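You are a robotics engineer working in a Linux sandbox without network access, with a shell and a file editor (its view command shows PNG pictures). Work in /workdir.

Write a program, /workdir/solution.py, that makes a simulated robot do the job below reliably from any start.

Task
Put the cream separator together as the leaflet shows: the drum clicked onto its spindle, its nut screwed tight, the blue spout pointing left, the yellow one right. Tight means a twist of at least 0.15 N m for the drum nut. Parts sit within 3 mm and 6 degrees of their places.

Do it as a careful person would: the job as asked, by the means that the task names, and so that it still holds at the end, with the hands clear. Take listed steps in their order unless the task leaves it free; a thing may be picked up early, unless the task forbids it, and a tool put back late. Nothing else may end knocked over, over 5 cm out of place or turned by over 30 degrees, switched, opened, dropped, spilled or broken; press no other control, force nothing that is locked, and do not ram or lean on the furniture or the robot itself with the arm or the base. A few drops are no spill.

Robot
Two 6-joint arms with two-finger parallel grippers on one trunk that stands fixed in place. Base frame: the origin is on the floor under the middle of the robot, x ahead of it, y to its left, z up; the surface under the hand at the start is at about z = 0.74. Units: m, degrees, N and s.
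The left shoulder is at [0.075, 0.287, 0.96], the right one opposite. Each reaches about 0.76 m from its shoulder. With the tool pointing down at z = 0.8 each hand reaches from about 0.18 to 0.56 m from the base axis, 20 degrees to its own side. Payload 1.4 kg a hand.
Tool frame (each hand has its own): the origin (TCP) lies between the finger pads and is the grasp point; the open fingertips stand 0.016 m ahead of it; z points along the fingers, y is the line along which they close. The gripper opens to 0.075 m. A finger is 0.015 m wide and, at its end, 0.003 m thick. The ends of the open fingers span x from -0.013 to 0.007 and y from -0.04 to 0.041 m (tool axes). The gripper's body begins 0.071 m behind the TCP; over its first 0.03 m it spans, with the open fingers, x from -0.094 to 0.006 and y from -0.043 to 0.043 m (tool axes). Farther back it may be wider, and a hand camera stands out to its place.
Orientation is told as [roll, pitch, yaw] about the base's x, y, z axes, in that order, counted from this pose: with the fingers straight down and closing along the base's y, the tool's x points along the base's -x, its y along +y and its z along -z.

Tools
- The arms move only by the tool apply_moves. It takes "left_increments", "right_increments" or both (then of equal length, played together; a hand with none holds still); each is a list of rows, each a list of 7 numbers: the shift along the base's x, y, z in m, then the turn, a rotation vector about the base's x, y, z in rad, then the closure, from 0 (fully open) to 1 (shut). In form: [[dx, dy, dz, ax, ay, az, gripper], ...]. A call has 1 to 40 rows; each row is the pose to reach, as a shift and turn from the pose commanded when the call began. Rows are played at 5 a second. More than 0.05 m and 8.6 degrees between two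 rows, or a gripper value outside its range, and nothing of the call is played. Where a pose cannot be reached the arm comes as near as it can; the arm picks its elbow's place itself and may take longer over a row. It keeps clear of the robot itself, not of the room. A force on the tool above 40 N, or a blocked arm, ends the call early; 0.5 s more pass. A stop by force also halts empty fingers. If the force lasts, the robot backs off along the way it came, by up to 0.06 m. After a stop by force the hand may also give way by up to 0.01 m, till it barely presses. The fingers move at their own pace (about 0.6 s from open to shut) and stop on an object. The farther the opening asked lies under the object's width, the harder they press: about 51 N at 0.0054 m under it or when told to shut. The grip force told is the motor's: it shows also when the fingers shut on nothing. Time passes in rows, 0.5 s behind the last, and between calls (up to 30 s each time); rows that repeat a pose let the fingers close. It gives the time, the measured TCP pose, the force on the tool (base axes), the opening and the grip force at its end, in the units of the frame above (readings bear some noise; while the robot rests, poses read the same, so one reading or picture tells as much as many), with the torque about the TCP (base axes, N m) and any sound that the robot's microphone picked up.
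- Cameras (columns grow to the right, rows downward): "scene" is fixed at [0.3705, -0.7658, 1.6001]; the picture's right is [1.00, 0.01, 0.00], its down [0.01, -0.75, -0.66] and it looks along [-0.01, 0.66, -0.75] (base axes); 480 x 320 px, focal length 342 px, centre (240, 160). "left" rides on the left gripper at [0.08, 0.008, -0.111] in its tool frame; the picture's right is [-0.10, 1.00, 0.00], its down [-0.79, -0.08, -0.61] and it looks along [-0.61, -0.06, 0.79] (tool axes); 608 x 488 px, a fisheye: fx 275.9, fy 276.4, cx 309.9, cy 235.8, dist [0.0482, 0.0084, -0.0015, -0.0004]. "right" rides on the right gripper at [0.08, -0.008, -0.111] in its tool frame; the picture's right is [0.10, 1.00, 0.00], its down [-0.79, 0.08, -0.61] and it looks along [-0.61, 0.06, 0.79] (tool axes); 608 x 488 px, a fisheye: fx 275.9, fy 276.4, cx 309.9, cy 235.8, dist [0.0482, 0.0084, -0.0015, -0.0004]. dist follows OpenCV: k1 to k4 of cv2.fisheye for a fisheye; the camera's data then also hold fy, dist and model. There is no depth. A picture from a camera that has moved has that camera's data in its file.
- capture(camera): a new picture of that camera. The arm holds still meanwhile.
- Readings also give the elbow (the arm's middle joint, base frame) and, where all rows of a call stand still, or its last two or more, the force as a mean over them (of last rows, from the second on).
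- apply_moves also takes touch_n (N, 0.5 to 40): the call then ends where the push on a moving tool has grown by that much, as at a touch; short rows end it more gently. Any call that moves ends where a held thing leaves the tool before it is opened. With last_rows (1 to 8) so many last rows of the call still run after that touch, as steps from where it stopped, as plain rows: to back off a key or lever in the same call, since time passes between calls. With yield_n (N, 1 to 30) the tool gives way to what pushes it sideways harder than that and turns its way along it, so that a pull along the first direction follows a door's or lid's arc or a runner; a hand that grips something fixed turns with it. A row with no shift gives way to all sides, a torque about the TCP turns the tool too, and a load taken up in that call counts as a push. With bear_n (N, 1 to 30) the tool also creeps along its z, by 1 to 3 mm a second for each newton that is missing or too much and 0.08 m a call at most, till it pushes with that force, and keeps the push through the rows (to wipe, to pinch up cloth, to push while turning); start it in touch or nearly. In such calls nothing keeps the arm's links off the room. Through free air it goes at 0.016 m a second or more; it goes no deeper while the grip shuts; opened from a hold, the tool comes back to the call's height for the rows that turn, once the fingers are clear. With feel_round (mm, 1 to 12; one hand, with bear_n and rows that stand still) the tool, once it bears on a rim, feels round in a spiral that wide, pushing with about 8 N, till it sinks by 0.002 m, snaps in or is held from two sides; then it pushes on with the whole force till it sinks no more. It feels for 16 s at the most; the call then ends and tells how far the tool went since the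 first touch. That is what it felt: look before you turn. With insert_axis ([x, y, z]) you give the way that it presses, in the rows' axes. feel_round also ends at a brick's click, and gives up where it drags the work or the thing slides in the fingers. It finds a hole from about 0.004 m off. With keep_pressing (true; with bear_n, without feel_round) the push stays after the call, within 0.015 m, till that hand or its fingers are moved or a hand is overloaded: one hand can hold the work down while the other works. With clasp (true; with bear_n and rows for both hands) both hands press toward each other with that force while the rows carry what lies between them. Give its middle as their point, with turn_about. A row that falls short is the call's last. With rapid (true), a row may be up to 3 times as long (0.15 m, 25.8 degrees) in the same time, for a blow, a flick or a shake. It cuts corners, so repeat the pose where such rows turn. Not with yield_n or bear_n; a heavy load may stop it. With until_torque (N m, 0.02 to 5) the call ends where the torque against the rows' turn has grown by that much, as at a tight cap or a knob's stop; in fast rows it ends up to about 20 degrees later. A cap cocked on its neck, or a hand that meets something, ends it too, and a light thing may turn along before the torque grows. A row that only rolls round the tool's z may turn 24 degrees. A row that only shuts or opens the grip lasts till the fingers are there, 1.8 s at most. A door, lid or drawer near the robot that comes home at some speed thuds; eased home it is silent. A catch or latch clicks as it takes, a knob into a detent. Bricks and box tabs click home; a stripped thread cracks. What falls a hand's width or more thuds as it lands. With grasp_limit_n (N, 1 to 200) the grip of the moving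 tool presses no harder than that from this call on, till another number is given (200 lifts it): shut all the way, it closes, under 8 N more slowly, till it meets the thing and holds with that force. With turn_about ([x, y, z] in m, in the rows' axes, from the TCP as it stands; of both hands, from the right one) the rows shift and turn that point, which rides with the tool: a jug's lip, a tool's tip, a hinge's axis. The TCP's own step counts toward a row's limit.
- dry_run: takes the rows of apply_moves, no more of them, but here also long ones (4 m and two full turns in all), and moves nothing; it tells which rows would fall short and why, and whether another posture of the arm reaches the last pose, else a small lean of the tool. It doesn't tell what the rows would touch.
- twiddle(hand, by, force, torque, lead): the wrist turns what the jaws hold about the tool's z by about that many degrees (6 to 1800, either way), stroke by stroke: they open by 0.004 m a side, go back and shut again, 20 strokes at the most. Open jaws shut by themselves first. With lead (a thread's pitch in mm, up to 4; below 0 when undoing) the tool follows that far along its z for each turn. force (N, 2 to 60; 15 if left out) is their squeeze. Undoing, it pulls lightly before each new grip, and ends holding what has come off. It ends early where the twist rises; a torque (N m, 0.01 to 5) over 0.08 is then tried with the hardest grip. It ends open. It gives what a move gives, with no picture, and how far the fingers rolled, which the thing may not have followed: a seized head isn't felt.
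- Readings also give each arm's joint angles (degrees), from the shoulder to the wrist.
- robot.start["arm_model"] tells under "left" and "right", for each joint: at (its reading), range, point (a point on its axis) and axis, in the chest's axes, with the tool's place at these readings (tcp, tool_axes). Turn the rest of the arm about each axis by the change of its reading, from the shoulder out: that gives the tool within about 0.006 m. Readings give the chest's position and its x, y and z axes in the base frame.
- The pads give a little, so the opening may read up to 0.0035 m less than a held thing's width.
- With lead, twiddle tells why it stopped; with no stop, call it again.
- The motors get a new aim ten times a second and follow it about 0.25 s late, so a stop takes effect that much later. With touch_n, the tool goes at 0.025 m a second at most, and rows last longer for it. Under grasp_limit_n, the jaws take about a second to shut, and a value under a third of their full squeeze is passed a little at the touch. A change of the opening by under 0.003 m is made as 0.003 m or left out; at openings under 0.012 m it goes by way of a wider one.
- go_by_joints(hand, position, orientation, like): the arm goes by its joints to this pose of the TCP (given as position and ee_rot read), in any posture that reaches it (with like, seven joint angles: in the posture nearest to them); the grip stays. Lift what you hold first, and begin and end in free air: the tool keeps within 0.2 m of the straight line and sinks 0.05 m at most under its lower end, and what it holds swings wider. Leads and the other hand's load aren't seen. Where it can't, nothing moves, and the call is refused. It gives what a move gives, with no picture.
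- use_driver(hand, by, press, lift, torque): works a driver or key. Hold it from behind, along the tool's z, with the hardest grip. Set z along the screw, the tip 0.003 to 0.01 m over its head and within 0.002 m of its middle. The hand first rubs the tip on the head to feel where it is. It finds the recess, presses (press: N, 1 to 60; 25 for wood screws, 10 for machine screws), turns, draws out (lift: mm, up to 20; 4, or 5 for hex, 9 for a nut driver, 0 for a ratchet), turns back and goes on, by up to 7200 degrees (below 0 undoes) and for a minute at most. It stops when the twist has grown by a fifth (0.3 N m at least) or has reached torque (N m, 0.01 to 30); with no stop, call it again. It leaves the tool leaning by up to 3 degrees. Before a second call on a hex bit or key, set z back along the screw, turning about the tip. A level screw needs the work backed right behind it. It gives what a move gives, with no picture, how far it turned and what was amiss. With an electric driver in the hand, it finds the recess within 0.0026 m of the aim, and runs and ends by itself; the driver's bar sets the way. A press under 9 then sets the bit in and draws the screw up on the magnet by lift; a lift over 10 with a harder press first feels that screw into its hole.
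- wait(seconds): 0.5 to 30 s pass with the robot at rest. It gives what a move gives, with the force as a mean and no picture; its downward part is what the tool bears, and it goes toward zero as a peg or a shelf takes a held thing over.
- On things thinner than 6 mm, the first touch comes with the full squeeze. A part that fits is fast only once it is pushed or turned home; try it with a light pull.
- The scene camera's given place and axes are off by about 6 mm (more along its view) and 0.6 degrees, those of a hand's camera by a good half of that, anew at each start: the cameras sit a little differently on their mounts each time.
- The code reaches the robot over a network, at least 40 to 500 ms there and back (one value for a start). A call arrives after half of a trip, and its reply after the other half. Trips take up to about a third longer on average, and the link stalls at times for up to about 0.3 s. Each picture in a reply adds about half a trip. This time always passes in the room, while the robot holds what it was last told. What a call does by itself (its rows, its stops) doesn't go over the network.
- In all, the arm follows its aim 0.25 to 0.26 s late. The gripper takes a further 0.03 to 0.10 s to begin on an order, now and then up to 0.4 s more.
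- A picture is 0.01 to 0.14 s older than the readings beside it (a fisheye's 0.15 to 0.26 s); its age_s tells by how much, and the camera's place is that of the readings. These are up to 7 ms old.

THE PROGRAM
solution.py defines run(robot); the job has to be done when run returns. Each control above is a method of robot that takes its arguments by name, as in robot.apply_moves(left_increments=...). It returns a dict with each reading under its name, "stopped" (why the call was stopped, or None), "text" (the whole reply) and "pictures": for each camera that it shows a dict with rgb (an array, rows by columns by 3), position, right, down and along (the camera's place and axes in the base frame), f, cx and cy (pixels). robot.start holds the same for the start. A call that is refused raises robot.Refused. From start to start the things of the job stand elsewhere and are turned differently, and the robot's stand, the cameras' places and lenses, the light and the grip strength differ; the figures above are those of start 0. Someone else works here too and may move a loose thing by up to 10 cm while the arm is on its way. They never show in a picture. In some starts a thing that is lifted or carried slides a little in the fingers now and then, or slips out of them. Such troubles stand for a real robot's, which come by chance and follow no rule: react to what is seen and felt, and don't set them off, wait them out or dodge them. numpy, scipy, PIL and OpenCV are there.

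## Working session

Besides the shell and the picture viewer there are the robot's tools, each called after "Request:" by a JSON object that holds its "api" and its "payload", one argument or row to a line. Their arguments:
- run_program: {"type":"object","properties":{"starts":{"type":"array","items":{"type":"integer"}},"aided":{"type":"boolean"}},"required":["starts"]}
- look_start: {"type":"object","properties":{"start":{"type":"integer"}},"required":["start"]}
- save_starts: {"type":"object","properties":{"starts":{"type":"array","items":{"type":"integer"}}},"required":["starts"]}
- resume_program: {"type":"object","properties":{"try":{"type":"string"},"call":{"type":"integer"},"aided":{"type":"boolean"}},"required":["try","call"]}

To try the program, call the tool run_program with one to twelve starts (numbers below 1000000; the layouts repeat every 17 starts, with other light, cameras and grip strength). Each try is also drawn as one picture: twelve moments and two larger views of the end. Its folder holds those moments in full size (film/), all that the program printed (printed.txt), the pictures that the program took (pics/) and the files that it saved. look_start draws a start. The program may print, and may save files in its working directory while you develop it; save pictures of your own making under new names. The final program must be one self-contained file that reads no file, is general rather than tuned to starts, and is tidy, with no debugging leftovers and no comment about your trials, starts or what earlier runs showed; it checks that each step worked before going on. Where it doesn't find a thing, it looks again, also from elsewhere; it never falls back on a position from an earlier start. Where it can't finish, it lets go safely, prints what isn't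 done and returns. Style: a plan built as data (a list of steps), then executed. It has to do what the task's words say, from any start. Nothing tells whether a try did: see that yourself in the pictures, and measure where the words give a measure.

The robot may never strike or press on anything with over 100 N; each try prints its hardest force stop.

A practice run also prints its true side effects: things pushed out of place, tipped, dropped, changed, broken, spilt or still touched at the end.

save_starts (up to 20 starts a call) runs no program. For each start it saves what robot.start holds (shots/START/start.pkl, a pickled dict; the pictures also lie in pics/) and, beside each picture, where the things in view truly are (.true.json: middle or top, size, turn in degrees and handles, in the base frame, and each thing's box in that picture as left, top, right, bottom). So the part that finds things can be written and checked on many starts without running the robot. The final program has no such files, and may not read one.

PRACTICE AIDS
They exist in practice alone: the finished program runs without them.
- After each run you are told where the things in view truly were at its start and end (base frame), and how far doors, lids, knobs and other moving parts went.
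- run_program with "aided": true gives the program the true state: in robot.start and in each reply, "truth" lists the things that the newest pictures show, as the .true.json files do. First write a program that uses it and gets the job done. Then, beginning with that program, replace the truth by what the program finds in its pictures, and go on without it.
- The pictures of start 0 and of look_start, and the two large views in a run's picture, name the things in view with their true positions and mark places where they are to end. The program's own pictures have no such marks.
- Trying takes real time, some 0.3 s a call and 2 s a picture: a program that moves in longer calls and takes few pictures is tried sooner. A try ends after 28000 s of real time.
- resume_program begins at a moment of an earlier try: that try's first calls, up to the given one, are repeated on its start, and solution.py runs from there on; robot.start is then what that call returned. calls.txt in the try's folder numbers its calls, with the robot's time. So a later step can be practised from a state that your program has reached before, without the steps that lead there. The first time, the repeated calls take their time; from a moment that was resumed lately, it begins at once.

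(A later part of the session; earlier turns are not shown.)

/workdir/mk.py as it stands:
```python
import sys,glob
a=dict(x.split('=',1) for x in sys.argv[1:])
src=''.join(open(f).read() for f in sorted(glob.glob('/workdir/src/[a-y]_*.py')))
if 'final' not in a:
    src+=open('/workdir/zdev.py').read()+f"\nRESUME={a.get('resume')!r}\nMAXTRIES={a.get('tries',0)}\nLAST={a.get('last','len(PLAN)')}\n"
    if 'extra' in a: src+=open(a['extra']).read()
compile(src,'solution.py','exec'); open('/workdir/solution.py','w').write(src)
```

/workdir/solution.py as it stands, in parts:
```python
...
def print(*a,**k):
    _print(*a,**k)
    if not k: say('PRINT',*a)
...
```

```bash
cd /workdir && cat src/b_shapes.py; cat sim.py
```

```text
# ---------------------------------------------------------------- shapes

AROUND = 80 * MM


class Turned:
    """A body of revolution: a closed profile of (radius, height) in mm, counter-clockwise.

    Corners listed as dull make no dependable line in a picture.
    """

    def __init__(self, profile, dull=(), place=np.eye(4)):
        self.corners = np.array(profile, float) * MM
        self.dull, self.place = dull, place
        self.sides = np.roll(self.corners, -1, 0) - self.corners
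        self.lengths = norm(self.sides)
        self.normals = unit(self.sides[:, ::-1] * [1, -1])
        self.levels = np.sum(self.normals * self.corners, axis=1)
        self.radius, self.height = self.corners.max(0)
        self.reach = np.hypot(self.radius, self.height / 2)

    def hides(self, points, eye):
        """Which points the body hides from the eye, all in its own frame."""
        far = norm(eye - points)[:, None]
        ray = (eye - points) / far
        a, b = self.normals.T
        e, g = self.levels - b * points[:, 2:], -b * ray[:, 2:]
        pp, rr, pr = (np.sum(u[:, :2] * v[:, :2], axis=1, keepdims=True)
                      for u, v in ((points, points), (ray, ray), (points, ray)))
        square = a * a * rr - g * g
        square[np.abs(square) < 1e-12] = 1e-12
        under_root = e * e * rr - 2 * e * g * pr + g * g * pp - a * a * (pp * rr - pr * pr)
        root = np.abs(a) * np.sqrt(np.maximum(under_root, 0))
        hidden = np.zeros(len(points), bool)
        for sign in (1, -1):
            t = (e * g - a * a * pr + sign * root) / square
            r = np.sqrt(np.maximum(pp + 2 * t * pr + t * t * rr, 0)) - self.corners[:, 0]
            z = points[:, 2:] + t * ray[:, 2:] - self.corners[:, 1]
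            share = (r * self.sides[:, 0] + z * self.sides[:, 1]) / self.lengths**2
            hidden |= ((t > 0.8 * MM) & (t < far) & (share >= 0) & (share <= 1)
                       & (under_root >= 0) & (np.abs(a * r + b * z) < 1e-5)).any(1)
        return hidden

    def edges(self, eye, step):
        """Points and tangents of the rims and silhouettes that the eye sees."""
        points, tangents, toward = [np.zeros((0, 3))], [np.zeros((0, 3))], heading(eye)
        for i, (r, z) in enumerate(self.corners):
            if r > 0 and i not in self.dull:
                count = max(10, int(2 * np.pi * r / step))
                rings = about(2, toward + (np.arange(count) + 0.5) * 2 * np.pi / count)
                points.append(rings @ [r, 0, z])
                tangents.append(rings @ Y)
            outward, upward = self.normals[i]
            if outward > 0.05 and self.lengths[i] > 3 * MM:
                graze = (self.levels[i] - upward * eye[2]) / (outward * max(norm(eye[:2]), 1e-6))
                count = max(1, int(self.lengths[i] / step))
                line = self.corners[i] + (np.arange(count)[:, None] + 0.5) / count * self.sides[i]
                for sign in (1, -1) if abs(graze) < 0.98 else ():
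                    plane = np.array([about(2, toward + sign * np.arccos(graze))[:, 0], Z])
                    points.append(line @ plane)
                    tangents.append(np.tile(unit(self.sides[i]) @ plane, (count, 1)))
        points, tangents = np.vstack(points), np.vstack(tangents)
        seen = ~self.hides(points, eye)
        return points[seen], tangents[seen]

    @lru_cache(None)
    def gap_table(self):
        """Signed distance to the profile on a millimetre grid."""
        outline = ((self.corners + [0, AROUND]) / MM).astype(np.float32)
        outline[outline[:, 0] == 0, 0] = -20
        size = (int((self.radius + AROUND) / MM), int((self.height + 2 * AROUND) / MM))
        return -MM * np.array([[cv2.pointPolygonTest(outline, (float(r), float(z)), True)
                                for z in range(size[1])] for r in range(size[0])], np.float32)

    def gap(self, points):
        table = self.gap_table()
        r = np.minimum(norm(points[..., :2]) / MM + 0.5, len(table) - 1).astype(int)
        z = np.clip((points[..., 2] + AROUND) / MM + 0.5, 0, table.shape[1] - 1).astype(int)
        return table[r, z]

    @lru_cache(None)
    def templates(self):
        """Edge points, their tangents and inner points, as seen from every tenth degree off the axis."""
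        skin, views = self.skin(self.reach / 8), []
        for angle in np.arange(19) * 10 * DEG:
            sideways = turn(angle * Y)
            eye = self.height / 2 * Z + 0.33 * sideways[:, 2] + 1e-4 * X
            points, tangents = self.edges(eye, self.reach / 10)
            inner = skin[~self.hides(skin, eye)]
            behind = inner + 2 * (inner - eye)
            cover = sum(self.hides(behind + 7 * MM * side, eye).astype(int) for side in np.r_[sideways.T[:2], -sideways.T[:2]])
            inner = inner[cover == cover.max()]
            views.append([part[np.linspace(0, len(part) - 1, count).astype(int)]
                          for part, count in ((points, 48), (tangents, 48), (inner, 16))])
        return [np.array(part, np.float32) for part in zip(*views)]

    def rests(self):
        """Each way to lie on a flat top, as the axis's tilt and the origin's height."""
        both = np.vstack([self.corners, self.corners * [-1, 1]])
        hull = cv2.convexHull(both.astype(np.float32))[:, 0].astype(float)
        found = [(0.0, 0.0)]
        for a, b in zip(hull, np.roll(hull, -1, 0)):
            down = unit(b - a)[::-1] * [1, -1]
            share = (np.array([0, 0.35 * self.height]) - a) @ (b - a) / ((b - a) @ (b - a))
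            if down[0] > -1e-6 and down[1] > -0.99 and norm(b - a) > 10 * MM and 0 < share < 1:
                found.append((np.arccos(-down[1]), down @ a))
        return found

    @lru_cache(None)
    def skin(self, step):
        """Points that cover the surface."""
        rings = []
        for corner, side, length in zip(self.corners, self.sides, self.lengths):
            for share in np.arange(0, 1, min(1, step / length)):
                r, z = corner + share * side
                count = max(1, int(2 * np.pi * r / step))
                rings.append(about(2, np.arange(count) * 2 * np.pi / count) @ [r, 0, z])
        return np.vstack(rings)


class Slab:
    """A flat box that stands on its origin."""

    def __init__(self, half, height):
        self.bounds = np.array([[*-half, 0], [*half, height]])
        self.height, self.reach = height, norm(np.r_[half, height / 2])

    def hides(self, points, eye):
        shares = (self.bounds[:, None] - points) / (eye - points + 1e-12)
        return shares.max(0).min(1) > np.maximum(shares.min(0).max(1), 0)


def hidden_by(bodies, eye, points):
    """Which points these bodies, each a shape and its pose, hide from an eye."""
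    hidden, rays, ranges = np.zeros(len(points), bool), unit(points - eye), norm(points - eye)
    for shape, pose in bodies:
        middle = carry(pose, shape.height / 2 * Z) - eye
        near = ~hidden & (middle @ middle - (rays @ middle) ** 2 < shape.reach**2) & (ranges > norm(middle) - shape.reach)
        if near.any():
            hidden[near] = shape.hides(carry(inverse(pose), points[near]), carry(inverse(pose), eye))
    return hidden


def rod(radius, length, place=np.eye(4), dull=()):
    return Turned([(0, 0), (radius, 0), (radius, length), (0, length)], dull, place)


NOZZLE = rod(8.5, 53, frame([0.058, 0, 0.0195], turn(90 * DEG * Y)), dull=(1, 2))
NOZZLE_TIP = rod(8.5, 20, frame([0.111, 0, 0.0195], turn(124 * DEG * Y)), dull=(1,))
SCREWS = [rod(5, 2, frame([0, side * 0.084, 0.005]), dull=(1,)) for side in (1, -1)]
SHAPES = {
    "base": [Turned([(0, 0), (74, 0), (73.8, 6.5), (66, 10), (58, 92.8), (52, 92.8), (52, 85), (14, 85),
                     (14, 89), (5.2, 89), (5.2, 97.6), (3.5, 99.3), (0, 99.3)], dull=(7, 9))] + SCREWS,
    "drum bottom": [Turned([(0, 12), (6.1, 12), (6.1, 0), (28, 0), (28, 11.5), (36, 11.5), (36, 16.3),
                            (11.3, 16.3), (11.3, 32.5), (6.6, 32.5), (6.6, 73.5), (4.7, 73.5), (4.7, 86),
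                            (3.5, 88), (0, 88)], dull=(1, 4, 7, 9, 11))],
    "cone disc": [Turned([(27, 0), (28, 0), (28, 1.8), (14, 18.3), (7.4, 18.3), (7.4, 16), (13, 16)],
                         dull=(0, 5, 6))],
    "top disc": [Turned([(27, 0), (28, 0), (28, 1.8), (14, 18.3), (12, 18.3), (12, 30), (7.3, 30), (7.3, 16),
                         (13, 16)], dull=(0, 4, 7, 8))],
    "drum hood": [Turned([(31, 0), (33, 0), (33, 29.7), (17.2, 48), (17.2, 58), (7.1, 58), (7.1, 55), (14, 55),
                          (14, 47), (31, 27)], dull=(0, 6, 7, 8, 9))],
    "drum nut": [Turned([(5.4, 0), (15, 0), (15, 13), (5.4, 13)], dull=(0,))],
    "skim spout": [Turned([(38.3, 5.5), (48, 5.5), (48, 0), (50.5, 0), (50.5, 5.5), (55, 5.5), (55, 50),
                           (51.8, 50), (51.8, 8), (41.5, 8), (41.5, 22), (38.3, 22)],
                          dull=(1, 2, 3, 4, 8, 9)), NOZZLE, NOZZLE_TIP],
    "cream spout": [Turned([(23.7, 26), (42, 5.5), (48, 5.5), (48, 0), (50.5, 0), (50.5, 5.5), (55, 5.5), (55, 50),
                            (51.8, 50), (51.8, 8), (43, 8), (27.1, 26), (27.1, 28.8), (23.7, 28.8)],
                           dull=(0, 1, 2, 3, 4, 5, 9, 10, 11)), NOZZLE, NOZZLE_TIP],
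    "float chamber": [Turned([(7, 5.5), (48, 5.5), (48, 0), (50.5, 0), (50.5, 5.5), (55, 5.5), (55, 36), (52, 36),
                              (52, 8), (32.5, 8), (32.5, 15), (29.5, 15), (29.5, 8), (7, 8)],
                             dull=(0, 1, 2, 3, 4, 8, 9, 12))],
    "milk float": [Turned([(0, 0), (26.4, 0), (27.9, 1.5), (27.9, 14.5), (26.4, 16), (0, 16)], dull=(1, 4))],
    "milk tank": [Turned([(0, 0), (50, 0), (50, 6), (55, 6), (85.1, 34.4), (85.1, 100), (81.7, 100), (81.7, 36.2),
                          (52.4, 8), (11.8, 8), (11.8, 25.8), (7.5, 25.8), (7.5, 8), (0, 8)], dull=(1, 2, 3, 9, 12))],
    "tank stopper": [Turned([(0, 0), (5.6, 0), (5.6, 98), (10.9, 103), (10.9, 119.5), (8.5, 122), (0, 122)],
                            dull=(2, 4))],
}
SPOUTS = ("skim spout", "cream spout")
HUE_OF = {"base": "green", "top disc": "red", "drum nut": "brass", "skim spout": "blue", "cream spout": "yellow",
          "milk float": "orange", "tank stopper": "black"}

# A finger's outline in the tool frame, y counted from its pad: tip, kink and shoulder of the
# face that the camera sees, then the two ends of the far edge.
FINGER = np.array([[6.1, 2.8, 14.4], [6.3, 7.4, -12.4], [6.4, 25, -54.6], [-6.4, -0.2, 14.1], [-51.9, 2, -39]]) * MM
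FINGER_WEDGES = [
    np.array([[6.3, 0, 15], [6.3, 2.8, 15], [-6.4, 0, 15], [-6.4, 2.8, 15],
              [6.3, 0, -12.4], [6.3, 7.4, -12.4], [-29, 0, -12.4], [-29, 7.4, -12.4]]) * MM,
    np.array([[6.3, 0, -12.4], [6.3, 7.4, -12.4], [-29, 0, -12.4], [-29, 7.4, -12.4],
              [6.4, 3, -55], [6.4, 25, -55], [-66, 3, -55], [-66, 25, -55]]) * MM,
    np.array([[6.4, 3, -55], [6.4, 25, -55], [-94, 3, -55], [-94, 25, -55],
              [6.4, 3, -71], [6.4, 25, -71], [-94, 3, -71], [-94, 25, -71]]) * MM,
]
PALM = np.array([[x, y, z] for z in (-62, -101) for x in (6.4, -94) for y in (-48, 48)]) * MM
MOUNT = {hand: frame([0.0805, 0.008 * s, -0.111], Rotation.from_matrix(
    [[-0.0976 * s, -0.78711, -0.60904], [0.99523, -0.07711 * s, -0.05983 * s], [0, -0.61197, 0.79088]]).as_matrix())
    for hand, s in SIDE.items()}


def both_fingers(points, width):
    return [points * [1, s, 1] + [0, s * width / 2, 0] for s in (-1, 1)]


def finger_edges(width):
    points, tangents = [], []
    for s, finger in zip((-1, 1), both_fingers(FINGER, width)):
        for a, b, first, last, count in ((0, 1, 0.1, 0.85, 8), (1, 2, 0.12, 0.8, 14), (3, 4, 0.05, 0.7, 14)):
            points.append(finger[a] + np.linspace(first, last, count)[:, None] * (finger[b] - finger[a]))
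            tangents.append(np.tile(unit(finger[b] - finger[a]), (count, 1)))
        points.append([finger[0] - s * 2.1 * MM * Y])
        tangents.append([Y])
    return np.vstack(points), np.vstack(tangents)


def solid(corners, counts):
    """Points on the faces of a block given by its eight corners."""
    u, v, w = np.meshgrid(*(np.linspace(0, 1, n) for n in counts), indexing="ij")
    outer = (u % 1 == 0) | (v % 1 == 0) | (w % 1 == 0)
    u, v, w = (np.stack([1 - t[outer], t[outer]], 1) for t in (u, v, w))
    return np.einsum("ni,nj,nk,ijkd->nd", u, v, w, corners.reshape(2, 2, 2, 3))
"""kinematic dry run of the plan on a saved survey"""
from dev import *
import builtins
LOG=[]; J=[None]; LOW=[9,'']
def setq(rig,hand,q,w=None):
    rd=dict(rig.belief.readings); rd[hand]=Reading(q,np.zeros(6),rd[hand].width if w is None else w); rig.belief.readings=rd; rig.commands[hand]=q
def move(rig,hand,postures,pace,free=True):
    job=J[0]; P=subdivided(hand,np.vstack([rig.joints(hand),postures]),8*MM)
    if joint_room(P).min()<-0.5*DEG: LOG.append(f'LIMIT{joint_room(P).min()/DEG:.0f}'+sys._getframe(1).f_code.co_name+str(np.minimum(P-JOINT_LOW,JOINT_HIGH-P).min(0).argmin()))
    T=joints_for(hand,np.array([rig.belief.true_tool(hand,q)[0] for q in P[::2]]))
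    held=rig.belief.held(hand)
    c=job.planner.clearance(hand,T,gripper_balls(round(rig.width(hand),3)),rig.belief.bodies(but=held)).min()
    if c<LOW[0] and sys._getframe(1).f_code.co_name!='screw' and not (sys._getframe(2).f_code.co_name=='urge' and rig.width(hand)<0.02): LOW[:]=c,sys._getframe(1).f_code.co_name+'/'+sys._getframe(2).f_code.co_name
    if held and free and not job.on_stack(held) and sys._getframe(2).f_code.co_name not in('insert',):
        R=job.planner.riding(hand)[len(gripper_balls(round(rig.width(hand),3))):]; cs=arm_balls(hand,T,R)[0][:,:len(R)].reshape(-1,3); cs=cs[cs[:,2]>TABLE+(0.056 if held.kind in ON_PEGS+('tank stopper',) else 0.02)]
        if len(cs) and (c:=job.room.gap(cs,rig.belief.bodies(but=held)).min())<0.004: LOG.append(f'HELD{c*1000:.0f}{sys._getframe(1).f_code.co_name}')
    DIST[0]+=len(paced(hand,P,pace))
    setq(rig,hand,np.array(postures[-1]))
DIST=[0]
Rig.move=move
Rig.reaches=lambda *a: True
def set_opening(rig,hand,o,force=200):
    rig.closure[hand]=float(np.clip(1-o/OPEN,0,1)); setq(rig,hand,rig.joints(hand),J[0].grasp.grip.width*MM if o==0 else min(o,OPEN))
Rig.set_opening=set_opening
def press(rig,hand,tool,f): setq(rig,hand,rig.belief.joints_to(hand,tool)); rig.sounds+='snap'
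Rig.press=press
def wind(rig,hand,tools):
    P=np.array([rig.belief.joints_to(hand,t) for t in tools])
    if joint_room(P).min()<0: LOG.append('WINDLIMIT')
    setq(rig,hand,P[-1]); W[0]+=1; return 1.0*(J[0].lifted(rig.belief.one('drum nut'),PLAN[9][1])<0.2)
W=[0]
Rig.wind=wind
def look(job,hand,wanted=None): job.picture=types.SimpleNamespace(eye=(job.belief.tool(hand)@MOUNT[hand])[:3,3]); N[0]+=1; return set(job.belief.known())
N=[0]
Job.look=look
lib.find_yaw=lambda B,P,t: t.pose
def search(job,thing,part=None): thing.missed=False
Job.search=search
ap=Job.approach
def approach(job,thing,g):
    if g: LOG.append(f'{g.hand[0]}{g.cost:.1f}'+('S' if g.stage is not None else ''))
    return ap(job,thing,g)
Job.approach=approach
lib.print=lambda *a: LOG.append('!'+' '.join(map(str,a)))
def fresh(s):
    job=state(('040' if s<9 else 'sv')+f'_start{s}/state00.pkl'); J[0]=job; job.troubles=(Trouble,)
    for t in job.belief.things: t.shapes=SHAPES[t.kind]
    return job
def shove(job,thing,rng,far=0.1):
    B=job.belief; old=thing.pose
    for _ in range(300):
        a=rng.uniform(0,7); new=shifted(old,rng.uniform(0.04,far)*np.array([np.cos(a),np.sin(a),0]))
        skin=np.vstack([carry(p,s.skin(8*MM)) for s,p in thing.bodies(new)]); skin[:,2]=np.maximum(skin[:,2],TABLE+9*MM)
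        if job.room.gap(skin,B.bodies(but=thing)).min()>8*MM and job.room.to_edge[grid_cells(skin)].min()>0 and skin[:,0].min()>0.17: thing.pose=new; return True
def play(job,first=0,last=int(os.environ.get("LAST",len(PLAN))),rng=None,verbose=True):
    out=[]
    for i in range(first,last):
        action,part=PLAN[i]; LOG.clear(); LOW[:]=9,''; t=time.time()
        if rng is not None and action=='fit' and part.kind not in ON_PEGS+('tank stopper',) and rng.random()<0.5:
            if shove(job,job.belief.one(part.kind),rng): LOG.append('~')
        if action=='aim':
            th=job.belief.one(part.kind); th.pose=th.pose@frame(rotation=turn(RANDOM.choice([-12,12])*DEG*Z))
        try: getattr(job,action)(part); ok=True
        except Trouble as e: ok=False; LOG[:]=list(dict.fromkeys(LOG))+['FAILED']
        if LOG: out.append(f"{part.kind.split()[0 if 'spout' in part.kind or 'top' in part.kind[:3] else -1][:4]}:"+','.join(LOG)+(f'[{LOW[0]*1000:.0f} {LOW[1]}]' if LOW[0]<-0.0005 else '')+(f'({time.time()-t:.0f}s)' if time.time()-t>8 else ''))
        if not ok: break
    return ' '.join(out)
if __name__=='__main__':
    for a in sys.argv[1:]:
        s=int(a); job=fresh(s%17); t=time.time(); DIST[0]=N[0]=0
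        print(s,play(job,rng=np.random.default_rng(s) if s>=17 else None),f'| {time.time()-t:.0f}s rows{DIST[0]} looks{N[0]}',flush=True)
```

```bash
cd /workdir && sed -i 's/^Job.look=look/Job.look=look; Job.check_stack=lambda job: None/' sim.py && python3 mk.py final=1 && awk 'length>120{n++} length>130{m++} length>140{k++} END{print n,m,k,NR}' solution.py && python3 - <<'E'
import re,ast
s=open('solution.py').read(); t=ast.parse(s)
names=set()
for n in ast.walk(t):
    if isinstance(n,(ast.FunctionDef,ast.ClassDef)): names.add(n.name)
for n in t.body:
    if isinstance(n,ast.Assign):
        for x in ast.walk(n):
            if isinstance(x,ast.Name) and isinstance(x.ctx,ast.Store): names.add(x.id)
    if isinstance(n,(ast.Import,ast.ImportFrom)): names|={a.asname or a.name for a in n.names}
for c in t.body:
    if isinstance(c,ast.ClassDef):
        for n in c.body:
            if isinstance(n,ast.AnnAssign): names.add(n.target.id)
for n in ast.walk(t):
    if isinstance(n,ast.Attribute) and isinstance(n.ctx,ast.Store): names.add(n.attr)
print([n for n in sorted(names) if len(re.findall(r'\b'+n+r'\b',s))<2])
E
awk 'length>120{print FILENAME":"FNR": "$0}' src/*.py
```

```text
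41 9 3 2525
[]
src/b_shapes.py:93:             cover = sum(self.hides(behind + 7 * MM * side, eye).astype(int) for side in np.r_[sideways.T[:2], -sideways.T[:2]])
src/b_shapes.py:140:         near = ~hidden & (middle @ middle - (rays @ middle) ** 2 < shape.reach**2) & (ranges > norm(middle) - shape.reach)
src/c_picture.py:22:     return np.any((shares > 0) & (shares < 0.99) & (eye[..., :1] + shares * rays[..., :1] < STAND_EDGE[0] + margin), axis=-1)
src/d_belief.py:35: ARM_SPREAD = np.r_[[1.8 * DEG] * 6, np.array([0, 0.04, 0.06, 0.2, 0.2, 0.1]) * DEG, [0.15, 0.05, 0.05, 0.08, 0.12, 0.12],
src/d_belief.py:133:         self.covariance[thing.slot, thing.slot] += (size * np.array([MM, 0.1 * MM, MM, 0.3 * DEG, 2 * DEG, 0.3 * DEG])) ** 2
src/e_room.py:69:         self.fixtures = [(COLUMN, frame([*shoulder(hand)[:2], TABLE])) for hand in SIDE] + [(TRUNK, frame([-0.04, 0, TABLE]))]
src/e_room.py:80:         table = cv2.fillConvexPoly(np.zeros(GRID.shape[:2], np.uint8), cv2.convexHull(max(outlines, key=cv2.contourArea)), 1)
src/f_finding.py:157:     """The guess, with a nozzle turned to where it shows, and its merit: if it fits the pictures, the near ones above all."""
src/f_finding.py:174:             yield from weigh(belief, pictures, thing, frame([*carry(pose, thing.middle)[:2], floors[0]]), spread(3, 0.3, 0.2, 3))
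src/f_finding.py:182:         yield from weigh(belief, pictures, thing, shifted(seat, lift * Z), spread(2, 1, 5, 3) if lift else spread(0.7, 0.7, 1, 3))
src/g_rig.py:24:         postures = np.vstack([postures[0]] + [np.linspace(a, b, n + 1)[1:] for a, b, n in zip(postures, postures[1:], counts)])
src/g_rig.py:196:         middle = joints + self.servos[hand].trail(joints) + self.swing(hand, point, shift) - force * slopes[2] / STIFFNESS
src/g_rig.py:201:         commands[:, 4] += np.resize([0, 1, 0, -1], 37) * (reach / levers[4] + friction[4] + 0.5 * force * levers[4] / STIFFNESS[4])
src/g_rig.py:229:         return "fall short" not in self.robot.dry_run(**{hand + "_increments": self.rows(hand, postures[some]).tolist()})["text"]
src/h_planning.py:19:     "drum bottom": [Grip(0, (48, 57, 66), 13.2, 30), Grip(0, (2.5, 0.5), 56, 70, 0.5), Grip(21, (8.2,), 16.3, 32, 0.6, True)],
src/h_planning.py:47:     blocks = [(finger, margin) for wedge, counts, margin in zip(FINGER_WEDGES, ((6, 4, 2), (5, 5, 2), (2, 6, 2)), (0, 1, 2))
src/h_planning.py:170:                 table[hand, grip][:, some] = self.stance_costs(hand, pose @ SPINS[:, None] @ local[some], opening, bodies, rise or LIFT)
src/h_planning.py:192:         free &= (self.room.to_edge.ravel() > thing.body.reach + 20 * MM) & (self.room.beside_board(places) > thing.body.reach + 5 * MM)
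src/h_planning.py:195:                 free &= norm((places - carry(other.pose, other.middle))[:, :2]) > other.body.reach + thing.body.reach + 10 * MM
src/h_planning.py:199:         rests = [rest for rest in thing.body.rests() if rest[0] == 0 or thing.kind in ("drum bottom", "tank stopper") and rest[0] > 80 * DEG]
src/h_planning.py:273:         rotations = [pointing(heading(place - shoulder(hand)) + aside * DEG, pitch * DEG) for aside in asides for pitch in pitches]
src/h_planning.py:274:         tools = np.array([frame(place - rotation @ [0.01, 0, distance], rotation) for rotation in rotations for distance in distances])
src/h_planning.py:279:         return [(hand, tool) for hand in SIDE for tool in self.facing(hand, place, (0, 25, -25, 50, -50), (55, 45, 35), (0.2, 0.16))[:1]]
src/h_planning.py:298:         good = (self.room_left(hand, postures) > 8 * DEG) & (postures[:, 2] > 55 * DEG) & (np.abs(postures[:, 5]) < 95 * DEG)
src/h_planning.py:311:         asides = np.vstack([np.zeros(3)] + [about(2, np.arange(8) * 45 * DEG) @ X * reach for reach in (0.02, 0.045, 0.075)])
src/h_planning.py:331:         others, other_radii = arm_balls(OTHER[hand], self.posture(OTHER[hand])[None], np.vstack([GRIPPER_BALLS, WHOLE_HAND]))
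src/h_planning.py:363:             middle = [nudged(pose, twist, pose[:3, 3]) for pose, twist in zip(tool_at(hand, (first + last) / 2), twists[:, 1])]
src/i_job.py:56: VIEWS = [(0.27, 0.30, 1.0, 0, 0), (0.22, 0.12, 0.99, -15, 0), (0.36, 0.2, 1.0, -70, 10), (0.33, 0.12, 0.97, 30, 0), (0.30, 0.0, 0.97, -20, 10),
src/i_job.py:184:         ways = [(usual_rests(thing), allowed), ([leaning(thing)], (beside > -10 * MM) & (beside < thing.body.radius + 10 * MM)),
src/i_job.py:189:                     yield replace(guess, merit=0.8 * guess.merit) if odd and not self.room.props(thing, guess.pose) else guess
src/i_job.py:217:             hidden = behind_stand(self.picture.eye, carry(self.belief.where(thing), thing.body.skin(8 * MM))).mean() > 0.3
src/i_job.py:225:             return in_plain_view(self.belief, self.picture, thing) and (self.belief.see(self.picture, thing, np.inf) or 0) < 0.2
src/i_job.py:375:         """Lifts a held thing straight off the stack or its peg, or from the table and out from under what is over it."""
src/i_job.py:438:         rig.move(hand, [rig.joints(hand) + rig.sinking(hand, point(), (point() - gate)[2] + 7 * MM)[0]], SLOW, free=False)
src/i_job.py:486:         self.let_go(hand, thing, self.seat_of(part, 0, frame(rotation=turn(turned * Z))), (part.clear - part.drop) * MM, 0.7)
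src/i_job.py:578:         self.belief.suppose(thing, self.seat_of(part, np.clip(self.lifted(thing, part), 0, 10)), spread(0.3, 1.5, 1, 0.1))
src/i_job.py:579:         pitch = max(np.arange(15, 50, 5) * DEG, key=lambda pitch: min(np.ptp(arc(grip(pitch))), 170 * DEG) - 0.7 * pitch)
src/i_job.py:583:             tools = carried(grip(pitch), np.linspace(last if stroke else wrap(heading(-self.belief.tool(hand)[:3, 0]) - heading(-grip(pitch)[:3, 0])), first, 12))
src/i_job.py:588:             tools = carried(self.belief.tool(hand), np.linspace(0, last - first, int((first - last) / (7 * DEG)) + 2), 2 * MM)
src/i_job.py:682:         thing = min((thing for thing in self.belief.all(part.kind) if not thing.fitted), key=lambda thing: thing.pose is None)
src/i_job.py:716:         depth = next(depth for depth in np.arange(0, 1, 2 * MM) if self.room.gap(skin - (depth + 2 * MM) * Z, bodies).min() < 0)
```

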